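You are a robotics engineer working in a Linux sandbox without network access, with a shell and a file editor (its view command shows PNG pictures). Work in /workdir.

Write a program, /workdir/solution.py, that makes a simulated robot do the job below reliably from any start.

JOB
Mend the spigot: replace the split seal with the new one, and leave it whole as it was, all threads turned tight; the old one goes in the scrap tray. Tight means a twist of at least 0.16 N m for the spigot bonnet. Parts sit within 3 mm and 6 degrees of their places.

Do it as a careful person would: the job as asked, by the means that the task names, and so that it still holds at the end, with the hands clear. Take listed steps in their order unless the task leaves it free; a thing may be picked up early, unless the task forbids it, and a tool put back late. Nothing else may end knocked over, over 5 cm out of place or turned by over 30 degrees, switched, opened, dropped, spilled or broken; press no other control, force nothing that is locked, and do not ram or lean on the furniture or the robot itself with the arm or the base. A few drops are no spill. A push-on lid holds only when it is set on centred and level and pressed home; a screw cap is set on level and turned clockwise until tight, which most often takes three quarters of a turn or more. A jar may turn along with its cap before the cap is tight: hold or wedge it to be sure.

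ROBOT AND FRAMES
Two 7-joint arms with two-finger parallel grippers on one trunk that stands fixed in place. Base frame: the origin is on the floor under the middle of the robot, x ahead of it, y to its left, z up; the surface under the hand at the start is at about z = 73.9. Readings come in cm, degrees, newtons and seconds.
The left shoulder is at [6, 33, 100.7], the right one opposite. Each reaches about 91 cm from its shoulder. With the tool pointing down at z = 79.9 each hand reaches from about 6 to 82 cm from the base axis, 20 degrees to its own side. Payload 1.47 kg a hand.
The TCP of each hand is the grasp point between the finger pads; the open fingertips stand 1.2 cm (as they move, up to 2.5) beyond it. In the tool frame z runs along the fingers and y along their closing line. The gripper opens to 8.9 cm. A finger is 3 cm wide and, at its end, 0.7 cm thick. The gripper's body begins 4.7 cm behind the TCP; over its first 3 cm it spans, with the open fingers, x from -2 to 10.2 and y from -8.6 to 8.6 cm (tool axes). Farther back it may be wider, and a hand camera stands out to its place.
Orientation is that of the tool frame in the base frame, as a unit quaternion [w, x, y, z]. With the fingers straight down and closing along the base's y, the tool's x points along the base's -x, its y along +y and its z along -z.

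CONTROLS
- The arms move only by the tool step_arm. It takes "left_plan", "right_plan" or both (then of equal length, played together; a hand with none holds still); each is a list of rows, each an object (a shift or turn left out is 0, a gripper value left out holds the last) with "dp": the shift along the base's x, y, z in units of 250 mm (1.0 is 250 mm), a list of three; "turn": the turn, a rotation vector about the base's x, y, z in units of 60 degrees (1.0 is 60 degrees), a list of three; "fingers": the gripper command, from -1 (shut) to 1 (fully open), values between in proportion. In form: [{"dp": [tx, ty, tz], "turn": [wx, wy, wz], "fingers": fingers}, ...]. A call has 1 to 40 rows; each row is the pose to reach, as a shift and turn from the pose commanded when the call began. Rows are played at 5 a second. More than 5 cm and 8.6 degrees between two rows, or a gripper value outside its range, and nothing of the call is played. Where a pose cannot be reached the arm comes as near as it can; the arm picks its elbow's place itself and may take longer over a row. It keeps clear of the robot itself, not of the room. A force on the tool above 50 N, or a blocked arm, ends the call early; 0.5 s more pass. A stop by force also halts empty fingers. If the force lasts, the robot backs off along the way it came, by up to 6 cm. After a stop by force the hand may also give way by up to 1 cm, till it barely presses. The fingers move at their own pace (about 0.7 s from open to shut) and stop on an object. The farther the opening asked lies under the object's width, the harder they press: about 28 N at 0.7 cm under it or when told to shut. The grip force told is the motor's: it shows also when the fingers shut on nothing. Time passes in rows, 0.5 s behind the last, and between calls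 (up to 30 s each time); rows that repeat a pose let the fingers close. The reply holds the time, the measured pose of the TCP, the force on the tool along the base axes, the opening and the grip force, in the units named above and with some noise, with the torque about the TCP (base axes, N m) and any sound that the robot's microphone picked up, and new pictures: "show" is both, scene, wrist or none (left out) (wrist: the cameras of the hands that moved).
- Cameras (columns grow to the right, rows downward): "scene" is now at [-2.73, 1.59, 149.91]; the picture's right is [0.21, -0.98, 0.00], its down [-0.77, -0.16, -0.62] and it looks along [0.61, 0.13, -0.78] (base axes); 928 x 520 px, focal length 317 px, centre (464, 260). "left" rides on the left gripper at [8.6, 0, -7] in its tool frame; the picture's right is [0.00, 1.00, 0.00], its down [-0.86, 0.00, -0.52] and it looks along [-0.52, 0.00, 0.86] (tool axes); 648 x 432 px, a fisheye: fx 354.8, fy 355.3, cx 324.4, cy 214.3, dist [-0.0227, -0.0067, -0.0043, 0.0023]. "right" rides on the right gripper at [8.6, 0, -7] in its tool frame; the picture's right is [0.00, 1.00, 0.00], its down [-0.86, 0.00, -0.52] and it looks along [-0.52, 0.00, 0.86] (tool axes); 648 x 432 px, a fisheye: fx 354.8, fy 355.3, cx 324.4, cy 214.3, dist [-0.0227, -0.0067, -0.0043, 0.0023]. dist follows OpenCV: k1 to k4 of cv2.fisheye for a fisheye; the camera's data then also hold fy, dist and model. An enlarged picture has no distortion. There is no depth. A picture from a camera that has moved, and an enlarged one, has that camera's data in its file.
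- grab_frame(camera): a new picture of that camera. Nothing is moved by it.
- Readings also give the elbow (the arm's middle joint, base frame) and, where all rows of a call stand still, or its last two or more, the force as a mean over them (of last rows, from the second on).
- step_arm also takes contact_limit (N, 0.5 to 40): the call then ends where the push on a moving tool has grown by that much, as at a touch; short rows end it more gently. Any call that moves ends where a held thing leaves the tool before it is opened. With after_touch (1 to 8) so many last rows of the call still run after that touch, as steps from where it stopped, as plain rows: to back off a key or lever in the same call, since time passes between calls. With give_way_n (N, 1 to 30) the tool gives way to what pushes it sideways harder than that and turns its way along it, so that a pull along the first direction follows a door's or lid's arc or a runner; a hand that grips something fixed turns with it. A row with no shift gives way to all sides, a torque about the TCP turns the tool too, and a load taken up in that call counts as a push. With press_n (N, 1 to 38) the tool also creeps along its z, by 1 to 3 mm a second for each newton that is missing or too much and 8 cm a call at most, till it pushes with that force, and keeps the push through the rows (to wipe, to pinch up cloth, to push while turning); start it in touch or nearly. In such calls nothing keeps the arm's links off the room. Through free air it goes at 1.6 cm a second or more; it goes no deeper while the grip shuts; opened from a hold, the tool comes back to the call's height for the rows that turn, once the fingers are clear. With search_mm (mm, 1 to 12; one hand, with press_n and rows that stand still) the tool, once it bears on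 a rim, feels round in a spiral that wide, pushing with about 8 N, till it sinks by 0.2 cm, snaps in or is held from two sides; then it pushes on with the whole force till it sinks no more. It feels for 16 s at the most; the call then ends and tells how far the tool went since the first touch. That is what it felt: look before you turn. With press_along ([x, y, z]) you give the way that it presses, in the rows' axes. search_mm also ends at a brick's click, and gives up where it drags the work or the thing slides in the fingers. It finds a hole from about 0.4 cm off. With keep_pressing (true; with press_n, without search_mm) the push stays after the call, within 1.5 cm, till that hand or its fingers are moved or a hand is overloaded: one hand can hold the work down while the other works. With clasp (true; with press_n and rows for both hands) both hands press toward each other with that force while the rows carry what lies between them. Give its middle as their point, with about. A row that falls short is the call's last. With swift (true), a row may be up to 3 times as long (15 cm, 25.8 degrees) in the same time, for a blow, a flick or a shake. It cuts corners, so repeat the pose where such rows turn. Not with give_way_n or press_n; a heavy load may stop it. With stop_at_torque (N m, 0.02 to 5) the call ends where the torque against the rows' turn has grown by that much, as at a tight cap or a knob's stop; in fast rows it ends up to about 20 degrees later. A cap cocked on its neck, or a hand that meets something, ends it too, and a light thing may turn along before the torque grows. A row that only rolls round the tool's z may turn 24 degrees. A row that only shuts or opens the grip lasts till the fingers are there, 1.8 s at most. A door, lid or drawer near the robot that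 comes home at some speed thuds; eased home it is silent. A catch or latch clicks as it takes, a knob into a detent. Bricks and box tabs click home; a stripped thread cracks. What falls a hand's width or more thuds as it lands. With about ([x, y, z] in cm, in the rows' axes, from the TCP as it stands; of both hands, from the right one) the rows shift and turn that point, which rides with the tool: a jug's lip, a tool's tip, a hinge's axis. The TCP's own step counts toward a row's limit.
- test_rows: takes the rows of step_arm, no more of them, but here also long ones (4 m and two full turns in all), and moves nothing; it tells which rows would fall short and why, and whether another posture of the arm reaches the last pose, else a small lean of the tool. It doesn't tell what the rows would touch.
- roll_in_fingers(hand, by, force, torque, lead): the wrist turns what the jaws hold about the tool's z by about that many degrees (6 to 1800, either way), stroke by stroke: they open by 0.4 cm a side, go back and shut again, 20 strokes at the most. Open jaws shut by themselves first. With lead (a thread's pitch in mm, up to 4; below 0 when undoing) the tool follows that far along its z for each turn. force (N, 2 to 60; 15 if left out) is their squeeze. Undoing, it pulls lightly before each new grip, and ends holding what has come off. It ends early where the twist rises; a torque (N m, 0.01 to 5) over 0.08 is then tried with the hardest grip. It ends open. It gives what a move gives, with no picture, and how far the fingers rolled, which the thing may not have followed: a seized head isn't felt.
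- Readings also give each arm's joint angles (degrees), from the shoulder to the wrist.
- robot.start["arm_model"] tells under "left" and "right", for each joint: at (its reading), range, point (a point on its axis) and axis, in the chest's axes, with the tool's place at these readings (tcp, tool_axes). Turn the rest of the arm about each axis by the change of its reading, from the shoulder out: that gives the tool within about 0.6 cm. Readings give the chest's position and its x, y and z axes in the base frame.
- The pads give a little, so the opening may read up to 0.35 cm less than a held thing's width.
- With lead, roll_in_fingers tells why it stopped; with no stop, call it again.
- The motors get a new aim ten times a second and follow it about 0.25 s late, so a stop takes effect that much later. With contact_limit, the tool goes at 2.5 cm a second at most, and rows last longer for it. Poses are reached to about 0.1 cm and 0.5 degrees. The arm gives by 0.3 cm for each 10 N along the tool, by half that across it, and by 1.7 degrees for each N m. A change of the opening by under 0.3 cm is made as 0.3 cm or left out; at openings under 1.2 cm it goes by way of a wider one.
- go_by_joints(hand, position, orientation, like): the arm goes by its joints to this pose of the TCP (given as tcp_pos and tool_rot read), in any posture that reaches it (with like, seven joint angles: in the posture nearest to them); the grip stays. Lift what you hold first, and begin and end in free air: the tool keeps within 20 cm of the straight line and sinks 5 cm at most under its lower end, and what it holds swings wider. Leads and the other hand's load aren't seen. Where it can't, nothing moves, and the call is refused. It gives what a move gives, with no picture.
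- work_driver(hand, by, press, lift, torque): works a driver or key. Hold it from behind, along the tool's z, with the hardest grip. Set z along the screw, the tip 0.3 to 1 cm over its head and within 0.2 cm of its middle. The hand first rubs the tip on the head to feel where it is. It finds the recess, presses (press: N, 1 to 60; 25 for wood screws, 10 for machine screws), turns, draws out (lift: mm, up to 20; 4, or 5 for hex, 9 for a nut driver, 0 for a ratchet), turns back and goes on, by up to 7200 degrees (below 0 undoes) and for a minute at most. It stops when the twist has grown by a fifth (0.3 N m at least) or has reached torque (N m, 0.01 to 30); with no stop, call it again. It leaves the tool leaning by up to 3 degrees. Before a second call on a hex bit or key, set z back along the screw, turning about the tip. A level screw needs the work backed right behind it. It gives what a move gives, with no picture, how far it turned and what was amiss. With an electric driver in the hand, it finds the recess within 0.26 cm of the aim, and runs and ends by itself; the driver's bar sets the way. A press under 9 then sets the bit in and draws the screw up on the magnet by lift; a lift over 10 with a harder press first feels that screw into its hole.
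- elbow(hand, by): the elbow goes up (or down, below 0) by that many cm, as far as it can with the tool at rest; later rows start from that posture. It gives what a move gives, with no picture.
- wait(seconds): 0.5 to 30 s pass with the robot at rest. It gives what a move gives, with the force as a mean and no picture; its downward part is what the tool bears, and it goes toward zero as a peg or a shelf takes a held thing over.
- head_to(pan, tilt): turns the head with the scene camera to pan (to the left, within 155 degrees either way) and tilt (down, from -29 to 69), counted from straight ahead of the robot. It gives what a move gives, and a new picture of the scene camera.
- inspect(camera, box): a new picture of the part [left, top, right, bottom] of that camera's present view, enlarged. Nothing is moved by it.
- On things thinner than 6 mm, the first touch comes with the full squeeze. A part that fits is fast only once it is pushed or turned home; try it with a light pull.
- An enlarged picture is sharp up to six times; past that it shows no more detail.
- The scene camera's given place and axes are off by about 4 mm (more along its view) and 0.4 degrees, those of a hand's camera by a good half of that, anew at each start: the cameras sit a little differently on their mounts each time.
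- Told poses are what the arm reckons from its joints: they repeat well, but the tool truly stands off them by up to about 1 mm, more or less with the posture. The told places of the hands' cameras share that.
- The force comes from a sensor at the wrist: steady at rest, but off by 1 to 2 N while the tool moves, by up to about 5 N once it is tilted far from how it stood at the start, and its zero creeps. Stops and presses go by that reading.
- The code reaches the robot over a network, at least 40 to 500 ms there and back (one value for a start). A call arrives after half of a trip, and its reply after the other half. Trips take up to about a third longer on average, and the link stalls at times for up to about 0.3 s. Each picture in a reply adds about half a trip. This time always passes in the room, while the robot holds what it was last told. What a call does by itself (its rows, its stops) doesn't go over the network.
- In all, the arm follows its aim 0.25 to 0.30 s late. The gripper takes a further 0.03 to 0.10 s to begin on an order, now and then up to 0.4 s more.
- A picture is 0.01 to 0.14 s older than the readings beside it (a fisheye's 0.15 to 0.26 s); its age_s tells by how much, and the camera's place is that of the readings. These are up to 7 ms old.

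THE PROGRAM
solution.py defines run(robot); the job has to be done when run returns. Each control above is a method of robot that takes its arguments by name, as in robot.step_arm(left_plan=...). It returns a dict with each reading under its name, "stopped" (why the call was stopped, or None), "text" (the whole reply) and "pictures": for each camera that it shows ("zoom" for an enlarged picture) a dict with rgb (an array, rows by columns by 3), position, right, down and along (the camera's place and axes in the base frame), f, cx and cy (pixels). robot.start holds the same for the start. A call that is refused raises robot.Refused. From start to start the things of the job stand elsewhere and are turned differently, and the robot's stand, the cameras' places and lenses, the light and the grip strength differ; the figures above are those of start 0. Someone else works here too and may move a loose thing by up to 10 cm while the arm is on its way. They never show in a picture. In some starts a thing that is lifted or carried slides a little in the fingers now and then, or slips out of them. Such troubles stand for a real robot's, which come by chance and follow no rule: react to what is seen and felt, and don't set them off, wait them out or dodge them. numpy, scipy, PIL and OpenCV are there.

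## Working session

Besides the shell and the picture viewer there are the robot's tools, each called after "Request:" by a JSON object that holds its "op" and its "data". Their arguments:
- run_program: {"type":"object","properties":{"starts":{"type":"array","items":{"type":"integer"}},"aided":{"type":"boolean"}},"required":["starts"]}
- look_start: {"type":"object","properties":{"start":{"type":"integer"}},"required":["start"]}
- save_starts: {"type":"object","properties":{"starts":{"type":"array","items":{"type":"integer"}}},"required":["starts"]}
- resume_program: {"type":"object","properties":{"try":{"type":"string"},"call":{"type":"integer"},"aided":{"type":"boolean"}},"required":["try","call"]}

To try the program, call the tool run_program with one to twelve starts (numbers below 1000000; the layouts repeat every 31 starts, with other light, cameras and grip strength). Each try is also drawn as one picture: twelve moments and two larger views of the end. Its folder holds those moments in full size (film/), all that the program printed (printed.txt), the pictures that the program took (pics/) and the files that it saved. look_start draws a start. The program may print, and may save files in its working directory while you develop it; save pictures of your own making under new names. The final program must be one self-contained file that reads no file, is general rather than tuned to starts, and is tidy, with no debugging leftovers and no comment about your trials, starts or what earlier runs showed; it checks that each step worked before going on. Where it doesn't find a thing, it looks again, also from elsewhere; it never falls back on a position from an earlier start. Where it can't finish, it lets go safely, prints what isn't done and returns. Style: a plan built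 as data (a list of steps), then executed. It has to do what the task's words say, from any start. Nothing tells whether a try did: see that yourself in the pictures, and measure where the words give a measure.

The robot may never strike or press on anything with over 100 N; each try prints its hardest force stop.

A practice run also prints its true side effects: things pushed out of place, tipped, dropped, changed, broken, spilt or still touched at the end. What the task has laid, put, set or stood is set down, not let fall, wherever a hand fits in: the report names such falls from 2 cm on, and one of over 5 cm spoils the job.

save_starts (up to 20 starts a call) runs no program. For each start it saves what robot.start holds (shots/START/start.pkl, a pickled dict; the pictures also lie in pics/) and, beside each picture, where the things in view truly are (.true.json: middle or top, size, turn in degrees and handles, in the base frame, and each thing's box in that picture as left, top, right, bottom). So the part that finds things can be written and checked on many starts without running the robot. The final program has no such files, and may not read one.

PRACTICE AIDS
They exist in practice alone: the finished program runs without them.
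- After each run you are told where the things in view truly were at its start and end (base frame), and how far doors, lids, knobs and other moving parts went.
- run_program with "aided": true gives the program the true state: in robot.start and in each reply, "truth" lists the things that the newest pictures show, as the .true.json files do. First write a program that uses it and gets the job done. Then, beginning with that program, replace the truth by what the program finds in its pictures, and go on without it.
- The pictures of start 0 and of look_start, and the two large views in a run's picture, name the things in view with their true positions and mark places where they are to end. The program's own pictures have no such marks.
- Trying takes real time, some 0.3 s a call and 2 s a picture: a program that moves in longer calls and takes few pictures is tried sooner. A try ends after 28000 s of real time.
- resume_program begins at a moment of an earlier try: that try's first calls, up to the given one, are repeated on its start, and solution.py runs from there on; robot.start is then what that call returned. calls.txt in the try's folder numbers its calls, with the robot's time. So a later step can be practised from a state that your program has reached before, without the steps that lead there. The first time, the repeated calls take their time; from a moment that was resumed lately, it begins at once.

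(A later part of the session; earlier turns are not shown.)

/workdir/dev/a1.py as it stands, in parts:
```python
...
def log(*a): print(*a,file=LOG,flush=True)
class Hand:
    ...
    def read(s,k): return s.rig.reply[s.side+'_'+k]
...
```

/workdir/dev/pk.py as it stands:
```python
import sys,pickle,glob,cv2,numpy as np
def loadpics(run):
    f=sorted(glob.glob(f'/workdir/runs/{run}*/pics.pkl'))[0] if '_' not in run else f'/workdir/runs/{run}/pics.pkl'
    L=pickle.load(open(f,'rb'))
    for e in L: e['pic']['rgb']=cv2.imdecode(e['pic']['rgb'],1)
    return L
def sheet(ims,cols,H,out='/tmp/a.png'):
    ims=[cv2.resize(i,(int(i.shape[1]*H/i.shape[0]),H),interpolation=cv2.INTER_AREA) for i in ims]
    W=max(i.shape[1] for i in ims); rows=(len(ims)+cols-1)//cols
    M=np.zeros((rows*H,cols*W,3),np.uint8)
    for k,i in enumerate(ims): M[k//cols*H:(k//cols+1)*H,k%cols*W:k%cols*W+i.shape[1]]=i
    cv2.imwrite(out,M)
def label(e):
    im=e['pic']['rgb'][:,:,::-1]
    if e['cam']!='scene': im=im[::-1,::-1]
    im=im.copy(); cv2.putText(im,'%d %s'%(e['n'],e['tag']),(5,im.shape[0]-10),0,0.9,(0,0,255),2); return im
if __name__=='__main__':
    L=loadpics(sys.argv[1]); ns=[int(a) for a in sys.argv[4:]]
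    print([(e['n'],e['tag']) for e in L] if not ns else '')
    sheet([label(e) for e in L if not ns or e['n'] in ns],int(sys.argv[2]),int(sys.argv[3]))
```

View /tmp/a.png

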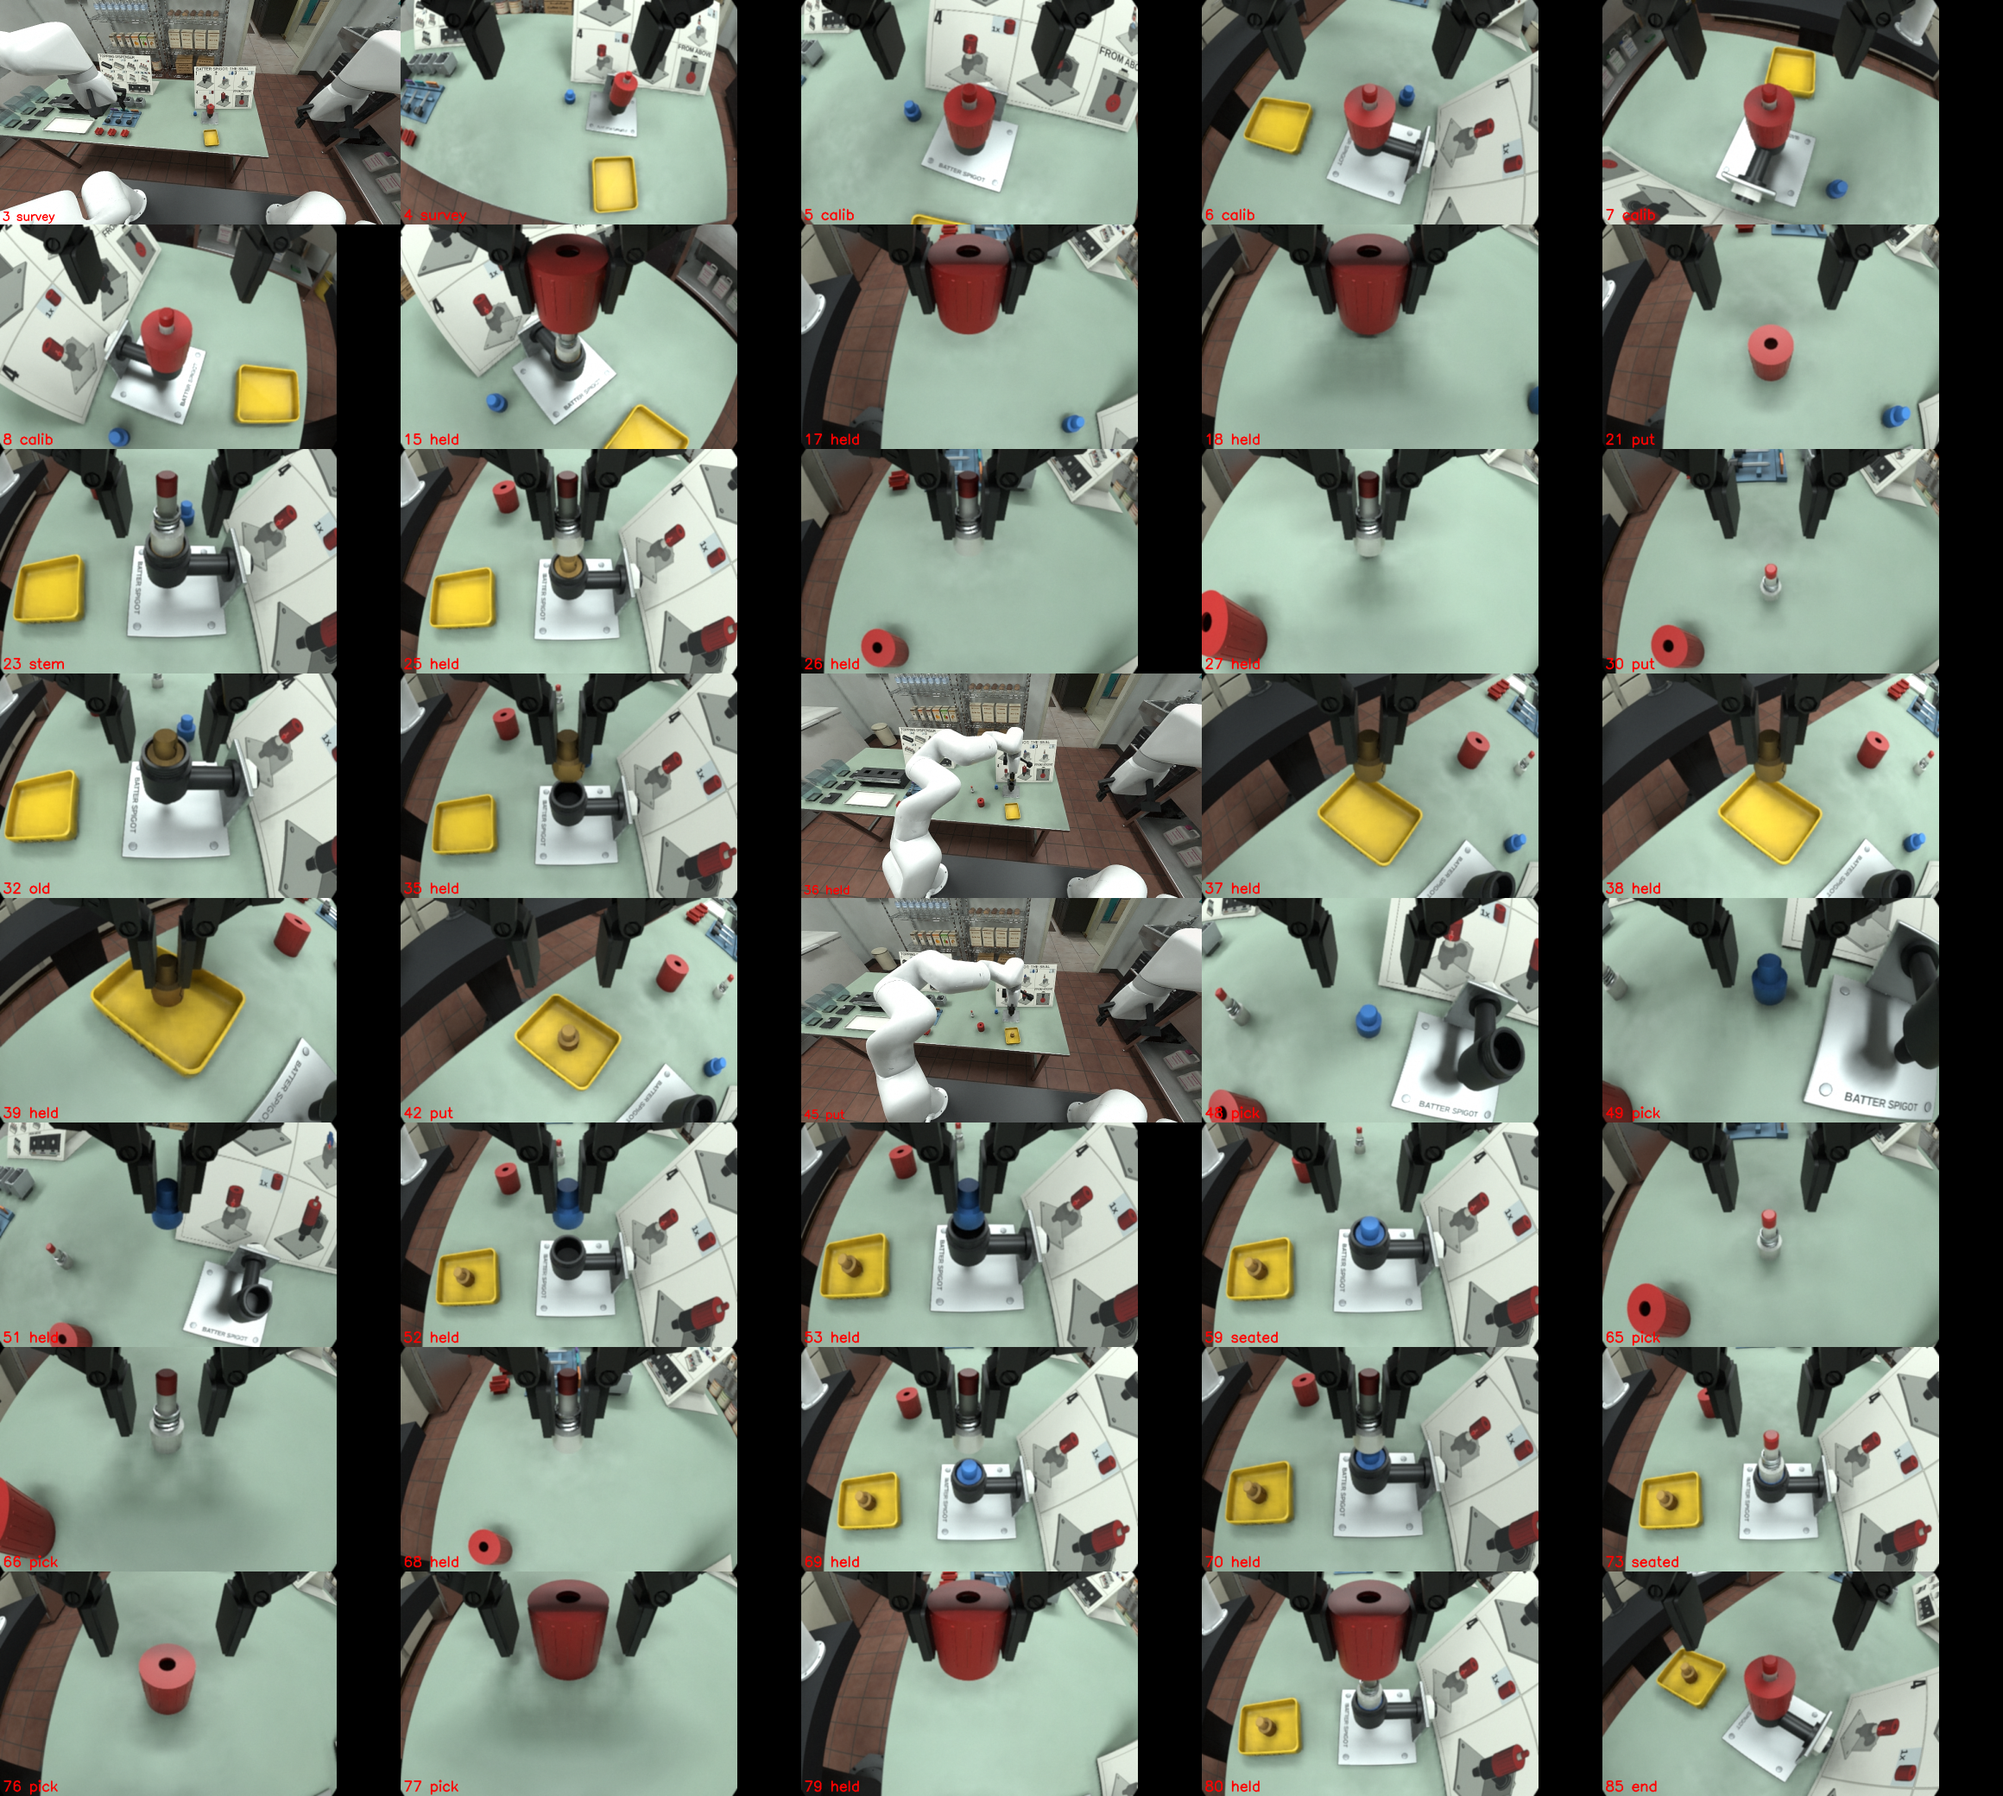

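```bash
cd /workdir && cat > dev/col.py <<'E'
import sys; sys.path.insert(0,'dev')
from pk import *
runs=['010_start0']+['013_start%d'%i for i in (1,2,3,4,5,6,8,9,11,13,16)]
ims=[]
for r in runs:
    L=loadpics(r); X=[]
    for e in L:
        if e['cam']!='left': continue
        im=cv2.GaussianBlur(e['pic']['rgb'].astype(np.float32),(0,0),1.0)
        X.append(im[::5,::5].reshape(-1,3))
    p=np.concatenate(X); l=np.log(p+6)
    u=l[:,0]-l[:,1]; v=l[:,2]-l[:,1]
    k=np.random.permutation(len(u))[:150000]
    M=np.full((400,400,3),255,np.uint8); s=125
    for g in np.arange(-2,2.1,0.5):
        c=(0,0,0) if g==0 else (210,210,210)
        cv2.line(M,(int(170+g*s),0),(int(170+g*s),399),c); cv2.line(M,(0,int(130-g*s)),(399,int(130-g*s)),c)
    M[np.clip(130-v[k]*s,0,399).astype(int),np.clip(170+u[k]*s,0,399).astype(int)]=p[k][:,::-1]
    cv2.putText(M,r[4:]+' %s'%np.median(p,0).round(),(3,390),0,0.5,(0,0,0),1); ims.append(M)
sheet(ims,4,400)
E
python3 dev/col.py
```

```text
(no output)
```

View /tmp/a.png

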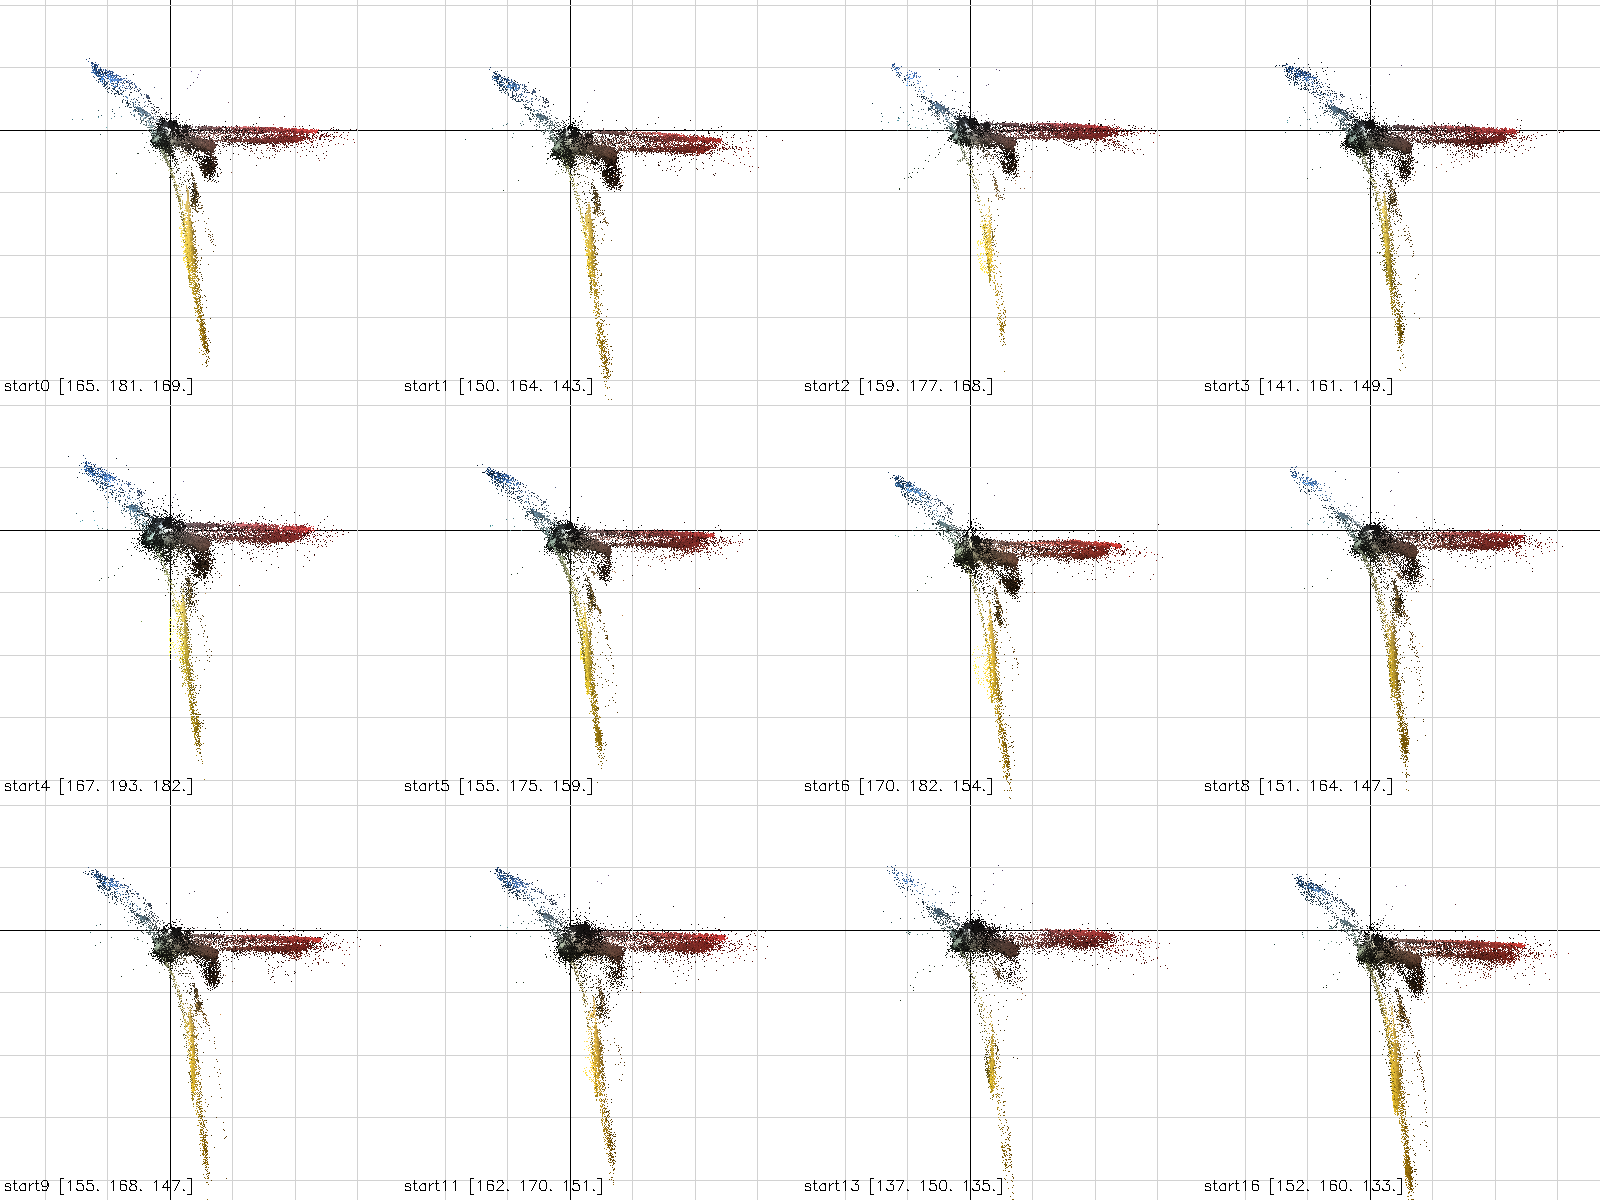

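```bash
cd /workdir && cat > dev/v1.py <<'E'
from dataclasses import dataclass
import cv2
import numpy as np
from scipy.optimize import least_squares
from scipy.spatial.transform import Rotation

UP = np.array([0.0, 0.0, 1.0])
TABLE = 74.0

@dataclass(frozen=True)
class Part:
    name: str
    colour: str
    shape: tuple
    painted: tuple

SEAL = ((1.0, 0.0, 0.3), (1.3, 0.3, 2.2), (0.8, 2.2, 3.8))
BONNET = Part('spigot bonnet', 'red', ((2.2, 0, 5),), ((2.2, 0, 5),))
STEM = Part('spigot stem', 'red', ((1.2, 0, 2), (0.9, 2, 3.6), (0.6, 3.6, 6.2)), ((0.6, 5, 6.2),))
NEW = Part('new seal', 'blue', SEAL, SEAL)
OLD = Part('split seal', 'tan', SEAL, SEAL)

def unit(v):
    return v / np.linalg.norm(v, axis=-1, keepdims=True)

class View:
    def __init__(self, picture, shift=(0, 0, 0)):
        self.rgb = picture['rgb'].astype(np.float32)
        self.axes = np.array([picture['right'], picture['down'], picture['along']], float)
        self.origin = picture['position'] + np.asarray(shift) @ self.axes
        self.focal = np.array([picture['f'], picture.get('fy', picture['f'])])
        self.centre = np.array([picture['cx'], picture['cy']])
        self.angles = np.linspace(0, 1.4, 2000)
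        if picture.get('model') == 'fisheye':
            self.radii = self.angles * np.polyval([*picture['dist'][::-1], 1], self.angles ** 2)
        else:
            self.radii = np.tan(self.angles)
        logs = np.log(cv2.GaussianBlur(self.rgb, (0, 0), 1.0) + 6)
        self.light = logs[..., 1]
        red, blue = logs[..., 0] - self.light, logs[..., 2] - self.light
        green = -(red + blue) / 2
        table = (green > 0.075) & (green < 0.17) & (abs(red - blue) < 0.2) & (self.light > 4.3)
        self.cast = np.median((red - blue)[table]) / 2
        self.green = np.median(green[table])
        self.red, self.blue = red - self.cast, blue + self.cast

    def mask(self, colour):
        r, b = self.red, self.blue
        if colour == 'red':
            m = (r + 1.5 * np.minimum(b, 0) > 0.25) & (b < 0.2)
        elif colour == 'blue':
            m = (b - r > 0.45) & (b > 0.12)
        elif colour == 'tan':
            m = (b < -0.28) & (r > 0.05) & (r < -0.6 * b)
        return cv2.morphologyEx(m.astype(np.uint8), cv2.MORPH_OPEN, np.ones((2, 2)), anchor=(0,0)) if 0 else m.astype(np.uint8)

    def project(self, points):
        q = (np.asarray(points) - self.origin) @ self.axes.T
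        side = np.linalg.norm(q[..., :2], axis=-1, keepdims=True) + 1e-9
        radius = np.interp(np.arctan2(side, q[..., 2:]), self.angles, self.radii)
        return self.centre + self.focal * q[..., :2] / side * radius

    def rays(self, pixels):
        q = (np.asarray(pixels) - self.centre) / self.focal
        radius = np.linalg.norm(q, axis=-1, keepdims=True) + 1e-9
        angle = np.interp(radius, self.radii, self.angles)
        return np.concatenate([q / radius * np.sin(angle), np.cos(angle)], axis=-1) @ self.axes

    def blobs(self, colour, least=12):
        contours, _ = cv2.findContours(self.mask(colour), cv2.RETR_EXTERNAL, cv2.CHAIN_APPROX_NONE)
        return [c[:, 0] for c in contours if cv2.contourArea(c) >= least]

    def outline(self, blob):
        along = np.roll(blob, -3, 0) - np.roll(blob, 3, 0) + 1e-6
        step = max(1, len(blob) // 90)
        pts, normal = blob[::step], unit(along[::step, ::-1] * [-1, 1])
        reach = 3.5
        offsets = np.linspace(-reach, reach, 15)
        at = (pts[:, None] + offsets[:, None] * normal[:, None]).astype(np.float32)
        profile = cv2.remap(self.rgb, at, None, cv2.INTER_LINEAR, borderMode=cv2.BORDER_REPLICATE)
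        contrast = profile[:, :1] - profile[:, -1:]
        share = ((profile - profile[:, -1:]) * contrast).sum(2) / ((contrast ** 2).sum(2) + 1)
        edge = np.trapezoid(share.clip(0, 1), offsets, axis=1) - reach
        return pts + edge[:, None] * normal


def miss(shape, base, axis, origin, rays):
    """By how much each ray passes outside (+) or inside (-) a stack of cylinders."""
    radius, low, high = np.array(shape, float).T[:, :, None, None]
    middle, half = (low + high) / 2, (high - low) / 2
    offset = origin - base
    z0, dz = offset @ axis, (rays @ axis)[:, None]
    b = (rays @ offset)[:, None]
    t, span = middle * dz - b, np.hypot(radius, half)
    for _ in range(3):
        t = t + span * np.linspace(-1, 1, 11)
        z = z0 + t * dz
        out = np.sqrt(np.maximum(offset @ offset + 2 * b * t + t * t - z * z, 0)) - radius
        end = abs(z - middle) - half
        gap = np.hypot(np.maximum(out, 0), np.maximum(end, 0)) + np.minimum(np.maximum(out, end), 0)
        t, span = np.take_along_axis(t, gap.argmin(2)[..., None], 2), span / 5
    return gap.min(axis=(0, 2))
E
cat > dev/tv1.py <<'E'
import sys,time; sys.path.insert(0,'dev')
from pk import *; from v1 import *
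runs=['010_start0']+['013_start%d'%i for i in (1,2,3,4,5,6,8,9,11,13,16,23)]
np.set_printoptions(precision=2,suppress=True,linewidth=200)
for r in runs:
    L=loadpics(r); C=[e for e in L if e['tag']=='calib']
    T=[t for t in C[0]['truth'] if t['name']=='spigot bonnet'][0]; base=np.array(T['centre'])*[1,1,0]+[0,0,81.87]
    V=[View(e['pic']) for e in C]; R=[]
    for v in V:
        c=v.project(base+[0,0,2.5]); b=max(v.blobs('red'),key=lambda b:cv2.pointPolygonTest(b,tuple(c),True))
        R.append(v.rays(v.outline(b)))
    shape=((2.2,0,5),(0.6,5,7.13))
    def res(x):
        return np.concatenate([miss(shape,base+[x[0],x[1],0],UP,v.origin+x[2:5]@v.axes,q) for v,q in zip(V,R)])
    t=time.time(); s=least_squares(res,np.zeros(5),loss='cauchy',f_scale=0.04,diff_step=None,x_scale=1)
    cs=np.array([(View(e['pic']).cast,View(e['pic']).green) for e in L if e['cam']=='left'])
    print(r,T['centre'],s.x,'med %.3f in %.2f'%(np.median(abs(s.fun)),np.mean(abs(s.fun)<0.06)),s.nfev,'cast',cs.mean(0),cs.std(0)*10)
E
python3 dev/tv1.py
```

```text
010_start0 [65.0, 10.0, 84.4] [-0.03 -0.05  0.14 -0.07  0.23] med 0.013 in 0.89 11 cast [-0.02  0.09] [0.01 0.01]
013_start1 [70.0, 10.0, 84.4] [ 0.    0.04  0.15  0.22 -0.56] med 0.021 in 0.85 23 cast [0.01 0.12] [0.01 0.01]
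013_start2 [65.0, 15.0, 84.4] [ 0.11 -0.02  0.27  0.01  0.01] med 0.013 in 0.94 9 cast [-0.03  0.08] [0.01 0.01]
013_start3 [60.0, 20.0, 84.4] [-0.02  0.02  0.11 -0.1  -0.23] med 0.015 in 0.88 11 cast [-0.03  0.11] [0.01 0.01]
013_start4 [70.0, 20.0, 84.4] [ 0.01 -0.07  0.11 -0.02  0.18] med 0.017 in 0.86 9 cast [-0.05  0.11] [0.01 0.01]
013_start5 [60.0, 0.0, 84.4] [ 0.01  0.04 -0.01 -0.23  0.  ] med 0.024 in 0.78 22 cast [-0.02  0.12] [0.01 0.02]
013_start6 [65.0, 15.0, 84.4] [-0.01  0.04 -0.18  0.09 -0.31] med 0.026 in 0.80 23 cast [0.04 0.13] [0.01 0.02]
013_start8 [60.0, 20.0, 84.4] [-0.03  0.    0.03  0.04  0.14] med 0.014 in 0.87 8 cast [0.01 0.1 ] [0.01 0.02]
013_start9 [65.0, 5.0, 84.4] [-0.03  0.01  0.31  0.17 -0.42] med 0.027 in 0.79 23 cast [0.02 0.11] [0.01 0.01]
013_start11 [60.0, 5.0, 84.4] [ 0.03  0.04  0.08 -0.11 -0.08] med 0.016 in 0.91 11 cast [0.03 0.09] [0.01 0.01]
013_start13 [60.0, 0.0, 84.4] [ 0.03 -0.03  0.05 -0.03 -0.12] med 0.030 in 0.72 36 cast [-0.   0.1] [0.01 0.01]
013_start16 [70.0, 10.0, 84.4] [ 0.05 -0.03  0.    0.14  0.22] med 0.022 in 0.79 22 cast [0.05 0.12] [0.01 0.02]
013_start23 [55.0, 5.0, 84.4] [-0.05 -0.07 -0.02 -0.1   0.34] med 0.021 in 0.78 22 cast [-0.02  0.1 ] [0.01 0.01]
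```

```bash
cd /workdir && cat > dev/tv2.py <<'E'
import sys,time; sys.path.insert(0,'dev')
from pk import *; from v1 import *
np.set_printoptions(precision=2,suppress=True,linewidth=200)
ims=[]
for r in ['013_start13','013_start9','013_start1','013_start2']:
    L=loadpics(r); C=[e for e in L if e['tag']=='calib']
    T=[t for t in C[0]['truth'] if t['name']=='spigot bonnet'][0]; base=np.array(T['centre'])*[1,1,0]+[0,0,81.87]
    V=[View(e['pic']) for e in C]; R=[];O=[]
    for v in V:
        c=v.project(base+[0,0,2.5]); b=max(v.blobs('red'),key=lambda b:cv2.pointPolygonTest(b,tuple(c),True))
        O.append(v.outline(b)); R.append(v.rays(O[-1]))
    shape=((2.2,0,5),(0.6,5,7.13))
    def res(x):
        return np.concatenate([miss(shape,base+[x[0],x[1],0],UP,v.origin+x[2:5]@v.axes,q) for v,q in zip(V,R)])
    s=least_squares(res,np.zeros(5),loss='cauchy',f_scale=0.04); k=0
    for v,o in zip(V,O):
        f=s.fun[k:k+len(o)]; k+=len(o); c=o.mean(0).astype(int)-75
        im=cv2.resize(v.rgb[c[1]:c[1]+150,c[0]:c[0]+150,::-1].astype(np.uint8),None,fx=3,fy=3,interpolation=cv2.INTER_CUBIC)
        for p,e in zip(o,f): cv2.circle(im,tuple(((p-c+0.5)*3-0.5).round().astype(int).tolist()),2,(0,255,0) if abs(e)<0.03 else (0,255,255) if e>0 else (255,0,0),-1)
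        ims.append(im[::-1,::-1])
sheet(ims,4,400)
E
python3 dev/tv2.py
```

```text
(no output)
```

View /tmp/a.png

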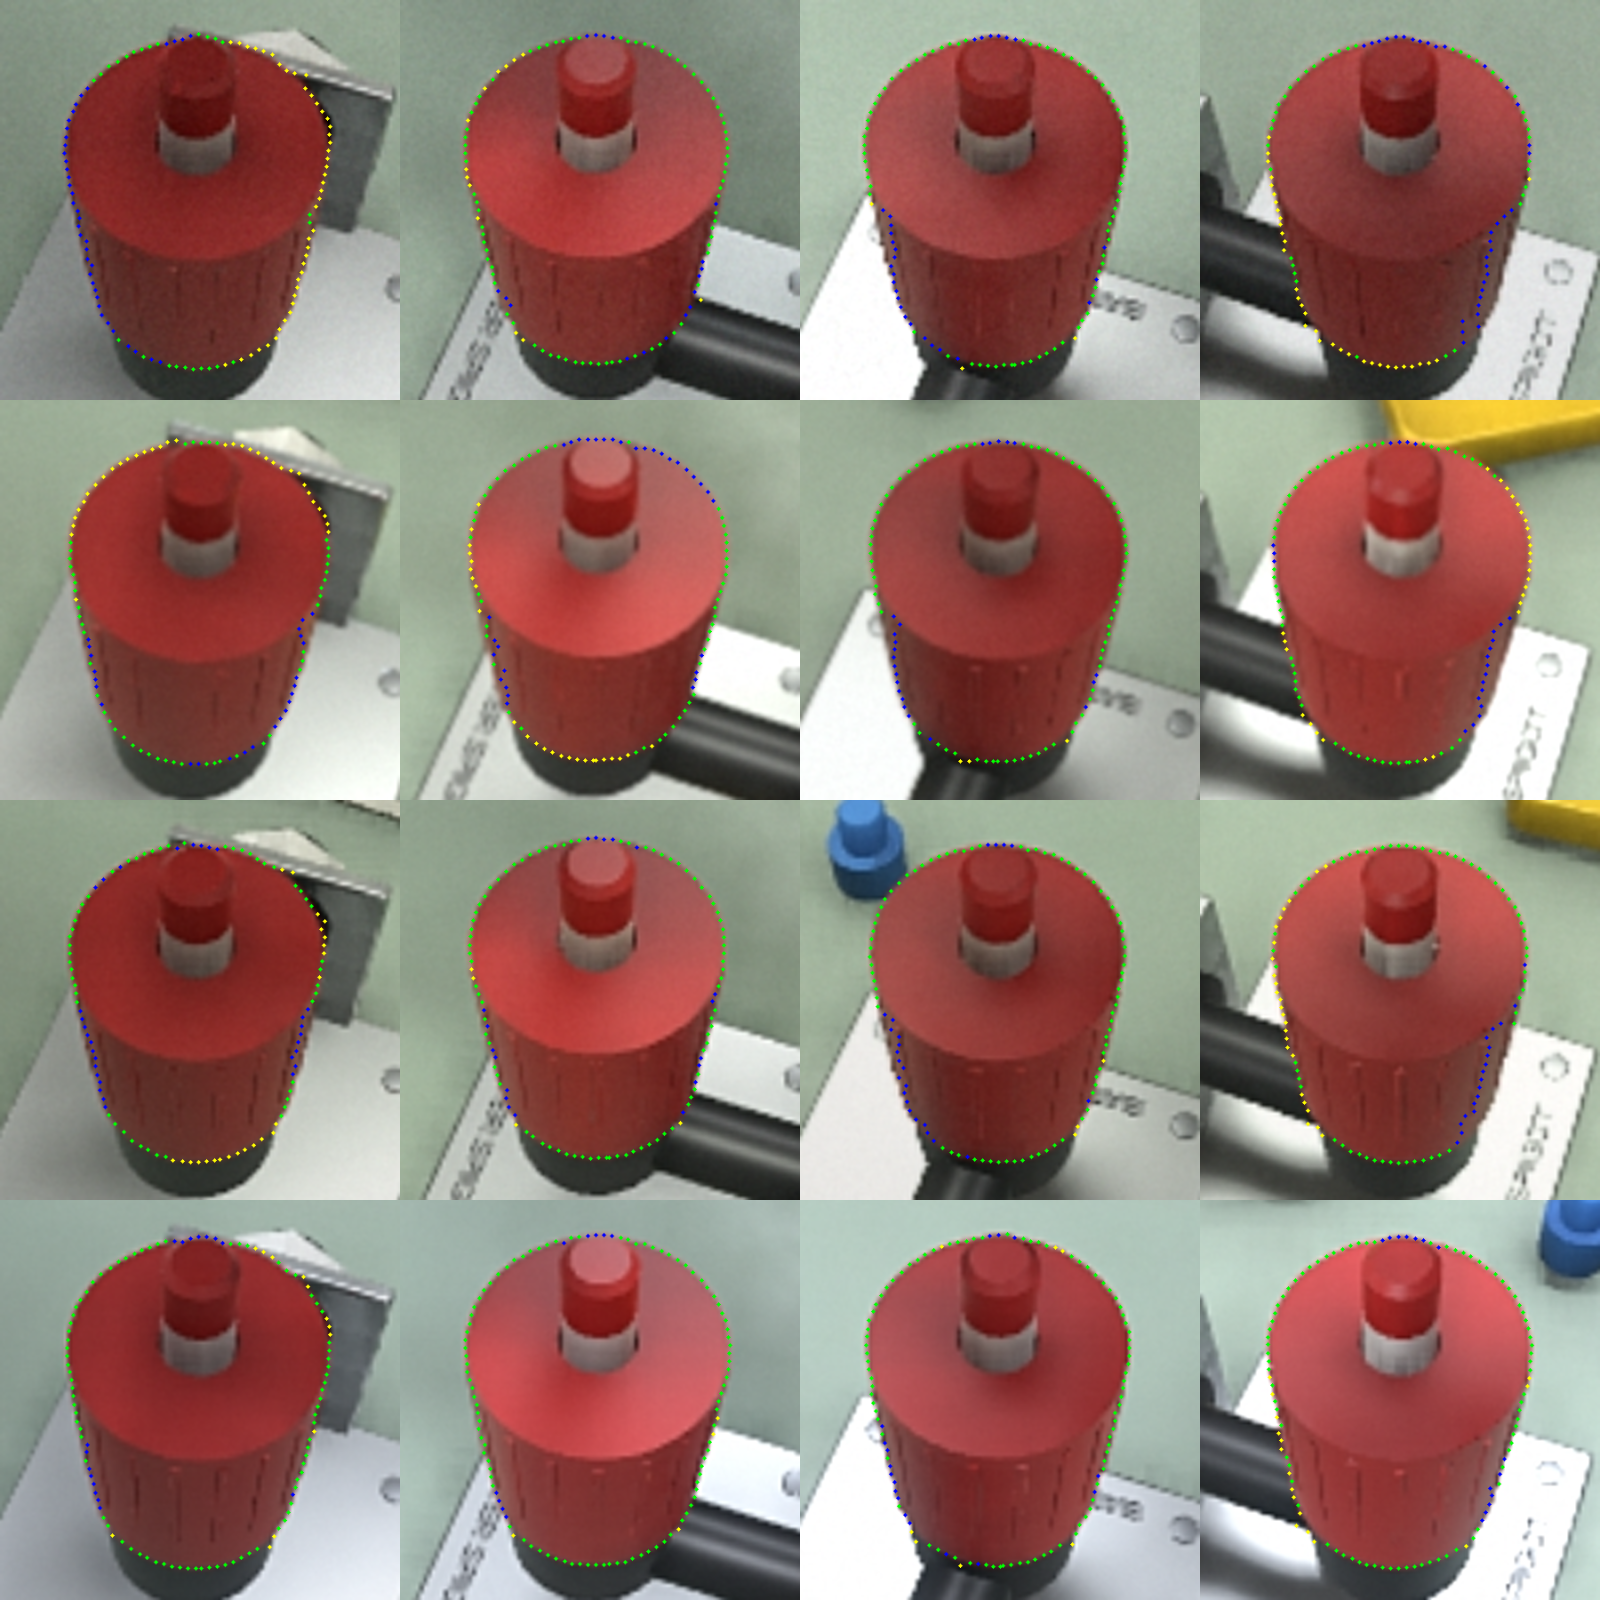

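```bash
cd /workdir && python3 - <<'E'
s=open('dev/v1.py').read()
a=s.index("    def mask(self"); b=s.index("    def project(")
s=s[:a]+'''    def mask(self, colour):
        r, b = self.red, self.blue
        sure, maybe = {
            'red': lambda: (r + 1.5 * np.minimum(b, 0) > 0.25, (r > 0.2) & (r > -b)),
            'blue': lambda: ((b - r > 0.55) & (b > 0.15), (b - r > 0.3) & (b > 0.05)),
            'tan': lambda: ((b < -0.35) & (r > 0.08) & (r < -0.6 * b), (b < -0.22) & (r > 0.03) & (r < -0.7 * b)),
        }[colour]()
        core = cv2.morphologyEx(sure.astype(np.uint8), cv2.MORPH_OPEN, np.ones((3, 3)))
        return cv2.dilate(core, cv2.getStructuringElement(cv2.MORPH_ELLIPSE, (9, 9))) & maybe

'''+s[b:]
s=s.replace("((0.6, 5, 6.2),))","((0.6, 5, 6.08), (0.48, 6.08, 6.2)))")
open('dev/v1.py','w').write(s)
E
cat > dev/tv3.py <<'E'
import sys,time; sys.path.insert(0,'dev')
from pk import *; from v1 import *
runs=['010_start0']+['013_start%d'%i for i in (1,2,3,4,5,6,8,9,11,13,16,23)]
np.set_printoptions(precision=2,suppress=True,linewidth=200)
P={p.name:p for p in (BONNET,STEM,NEW,OLD)}
out={}; ims=[]
for r in runs:
    L=loadpics(r); C=[e for e in L if e['tag']=='calib']
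    T=[t for t in C[0]['truth'] if t['name']=='spigot bonnet'][0]; base=np.array(T['centre'])*[1,1,0]+[0,0,81.87]
    V=[View(e['pic']) for e in C]; R=[]
    for v in V:
        c=v.project(base+[0,0,2.5]); b=max(v.blobs('red'),key=lambda b:cv2.pointPolygonTest(b,tuple(c),True))
        R.append(v.rays(v.outline(b)))
    shape=((2.2,0,5),(0.6,5,7.0),(0.48,7,7.13))
    def res(x):
        return np.concatenate([miss(shape,base+[x[0],x[1],0],UP,v.origin+x[2:5]@v.axes,q) for v,q in zip(V,R)])
    s=least_squares(res,np.zeros(5),loss='cauchy',f_scale=0.05); sh=s.x[2:]
    print(r,s.x,'med %.3f'%np.median(abs(s.fun)))
    for e in L:
        if e['cam']!='left' or e['tag'] not in('held','pick','put'): continue
        v=View(e['pic'],sh); w,x,y,z=e['quat']; Rt=Rotation.from_quat([x,y,z,w])
        for t in e['truth']:
            p=P.get(t['name'])
            if not p or t['tilt']>5: continue
            c=np.array(t['centre']); h=p.shape[-1][2]; b0=c-[0,0,h/2]; held=e['held']==p.name
            if not held and (np.linalg.norm((c-e['pos'])[:2])>1.5 or b0[2]>74.2): continue
            mid=(p.painted[0][1]+p.painted[-1][2])/2
            B=v.blobs(p.colour)
            if not B: print('none',e['n'],p.name); continue
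            cc=v.project(b0+[0,0,mid]); b=max(B,key=lambda b:cv2.pointPolygonTest(b,tuple(cc),True)); o=v.outline(b); q=v.rays(o)
            ex,ey=Rt.apply([1,0,0]),Rt.apply([0,1,0])
            if held:
                def pose(x):
                    ax=unit(UP+x[3]/5*ex); return c+x[0]*ex+x[1]*ey+x[2]*UP-ax*h/2,ax
                s=least_squares(lambda x:np.r_[miss(p.painted,*pose(x),v.origin,q),x*0.01],np.zeros(4),loss='cauchy',f_scale=0.03)
                s2=least_squares(lambda x:miss(p.painted,*pose([*x,0,0]),v.origin,q),np.zeros(2),loss='cauchy',f_scale=0.03)
                out.setdefault((p.name,'held'),[]).append([*s.x[:3],np.degrees(s.x[3]/5),*s2.x,np.mean(abs(s.fun)<0.06)])
                if r in runs[1:7:2] and e['n'] in [k['n'] for k in L if k['held']==p.name and k['cam']=='left'][-1:]:
                    c=cc.astype(int)-[75,60]; c[1]=min(c[1],432-150)
                    im=cv2.resize(v.rgb[c[1]:c[1]+150,c[0]:c[0]+150,::-1].astype(np.uint8),None,fx=3,fy=3,interpolation=cv2.INTER_CUBIC)
                    for pp,ee in zip(o,s.fun): cv2.circle(im,tuple(((pp-c+0.5)*3-0.5).round().astype(int).tolist()),2,(0,255,0) if abs(ee)<0.03 else (0,255,255) if ee>0 else (255,0,255),-1)
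                    ims.append(im[::-1,::-1])
            else:
                s=least_squares(lambda x:miss(p.painted,b0+x[0]*ex+x[1]*ey,UP,v.origin,q),np.zeros(2),loss='cauchy',f_scale=0.03)
                out.setdefault((p.name,'low' if e['pos'][2]<81 else 'high'),[]).append([*s.x,np.mean(abs(s.fun)<0.06)])
for k,a in sorted(out.items()):
    a=np.array(a); print(k,len(a),'mean',a.mean(0),'sd',a.std(0),'max',abs(a).max(0),'minfit',a[:,-1].min().round(2))
sheet(ims,4,400)
E
python3 dev/tv3.py
```

```text
010_start0 [-0.03 -0.06  0.14 -0.07  0.29] med 0.014
013_start1 [-0.    0.04  0.15  0.22 -0.5 ] med 0.017
013_start2 [ 0.11 -0.02  0.27  0.01  0.04] med 0.012
013_start3 [-0.02  0.02  0.11 -0.1  -0.14] med 0.012
013_start4 [ 0.01 -0.07  0.11 -0.02  0.24] med 0.016
013_start5 [ 0.01  0.04 -0.01 -0.24  0.09] med 0.019
013_start6 [-0.01  0.04 -0.17  0.09 -0.23] med 0.019
013_start8 [-0.03  0.    0.03  0.04  0.2 ] med 0.012
013_start9 [-0.04 -0.    0.31  0.17 -0.32] med 0.022
013_start11 [ 0.03  0.04  0.08 -0.11 -0.01] med 0.013
013_start13 [ 0.03 -0.03  0.06 -0.03 -0.06] med 0.026
013_start16 [ 0.05 -0.03  0.01  0.14  0.32] med 0.017
013_start23 [-0.05 -0.07 -0.02 -0.1   0.4 ] med 0.019
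('new seal', 'held') 31 mean [-1.02  0.02 -1.56 -0.35 -0.09  0.02  0.53] sd [0.2  0.05 0.29 2.64 0.07 0.06 0.1 ] max [1.3  0.11 2.01 9.44 0.23 0.14 0.98] minfit 0.4
('new seal', 'high') 11 mean [-0.02  0.05  0.78] sd [0.06 0.06 0.08] max [0.08 0.14 0.93] minfit 0.65
('new seal', 'low') 10 mean [-0.08  0.03  0.71] sd [0.08 0.06 0.06] max [0.19 0.13 0.82] minfit 0.61
('spigot bonnet', 'held') 57 mean [-0.03  0.01 -0.03  1.09 -0.04  0.01  0.53] sd [0.1  0.05 0.11 3.2  0.09 0.05 0.14] max [ 0.51  0.15  0.76 24.31  0.5   0.17  0.98] minfit 0.32
('spigot bonnet', 'high') 22 mean [-0.01  0.01  0.92] sd [0.06 0.06 0.06] max [0.13 0.13 0.99] minfit 0.75
('spigot bonnet', 'low') 10 mean [0.01 0.04 0.89] sd [0.1  0.05 0.13] max [0.19 0.12 0.99] minfit 0.53
('spigot stem', 'held') 64 mean [-0.08  0.01 -0.16 -2.92 -0.01  0.02  0.84] sd [0.19 0.05 0.11 2.5  0.08 0.05 0.08] max [0.48 0.1  0.46 9.85 0.21 0.1  1.  ] minfit 0.75
('spigot stem', 'high') 21 mean [-0.01  0.04  0.98] sd [0.09 0.07 0.05] max [0.19 0.15 1.  ] minfit 0.85
('spigot stem', 'low') 10 mean [0.03 0.06 0.98] sd [0.1  0.05 0.06] max [0.24 0.14 1.  ] minfit 0.81
('split seal', 'held') 35 mean [ 2.55  0.02  2.41 -7.39  0.15 -0.01  0.46] sd [ 3.68  0.29  3.81 24.95  0.42  0.1   0.25] max [  9.53   0.87  11.56 101.22   1.15   0.25   0.98] minfit 0.14
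```

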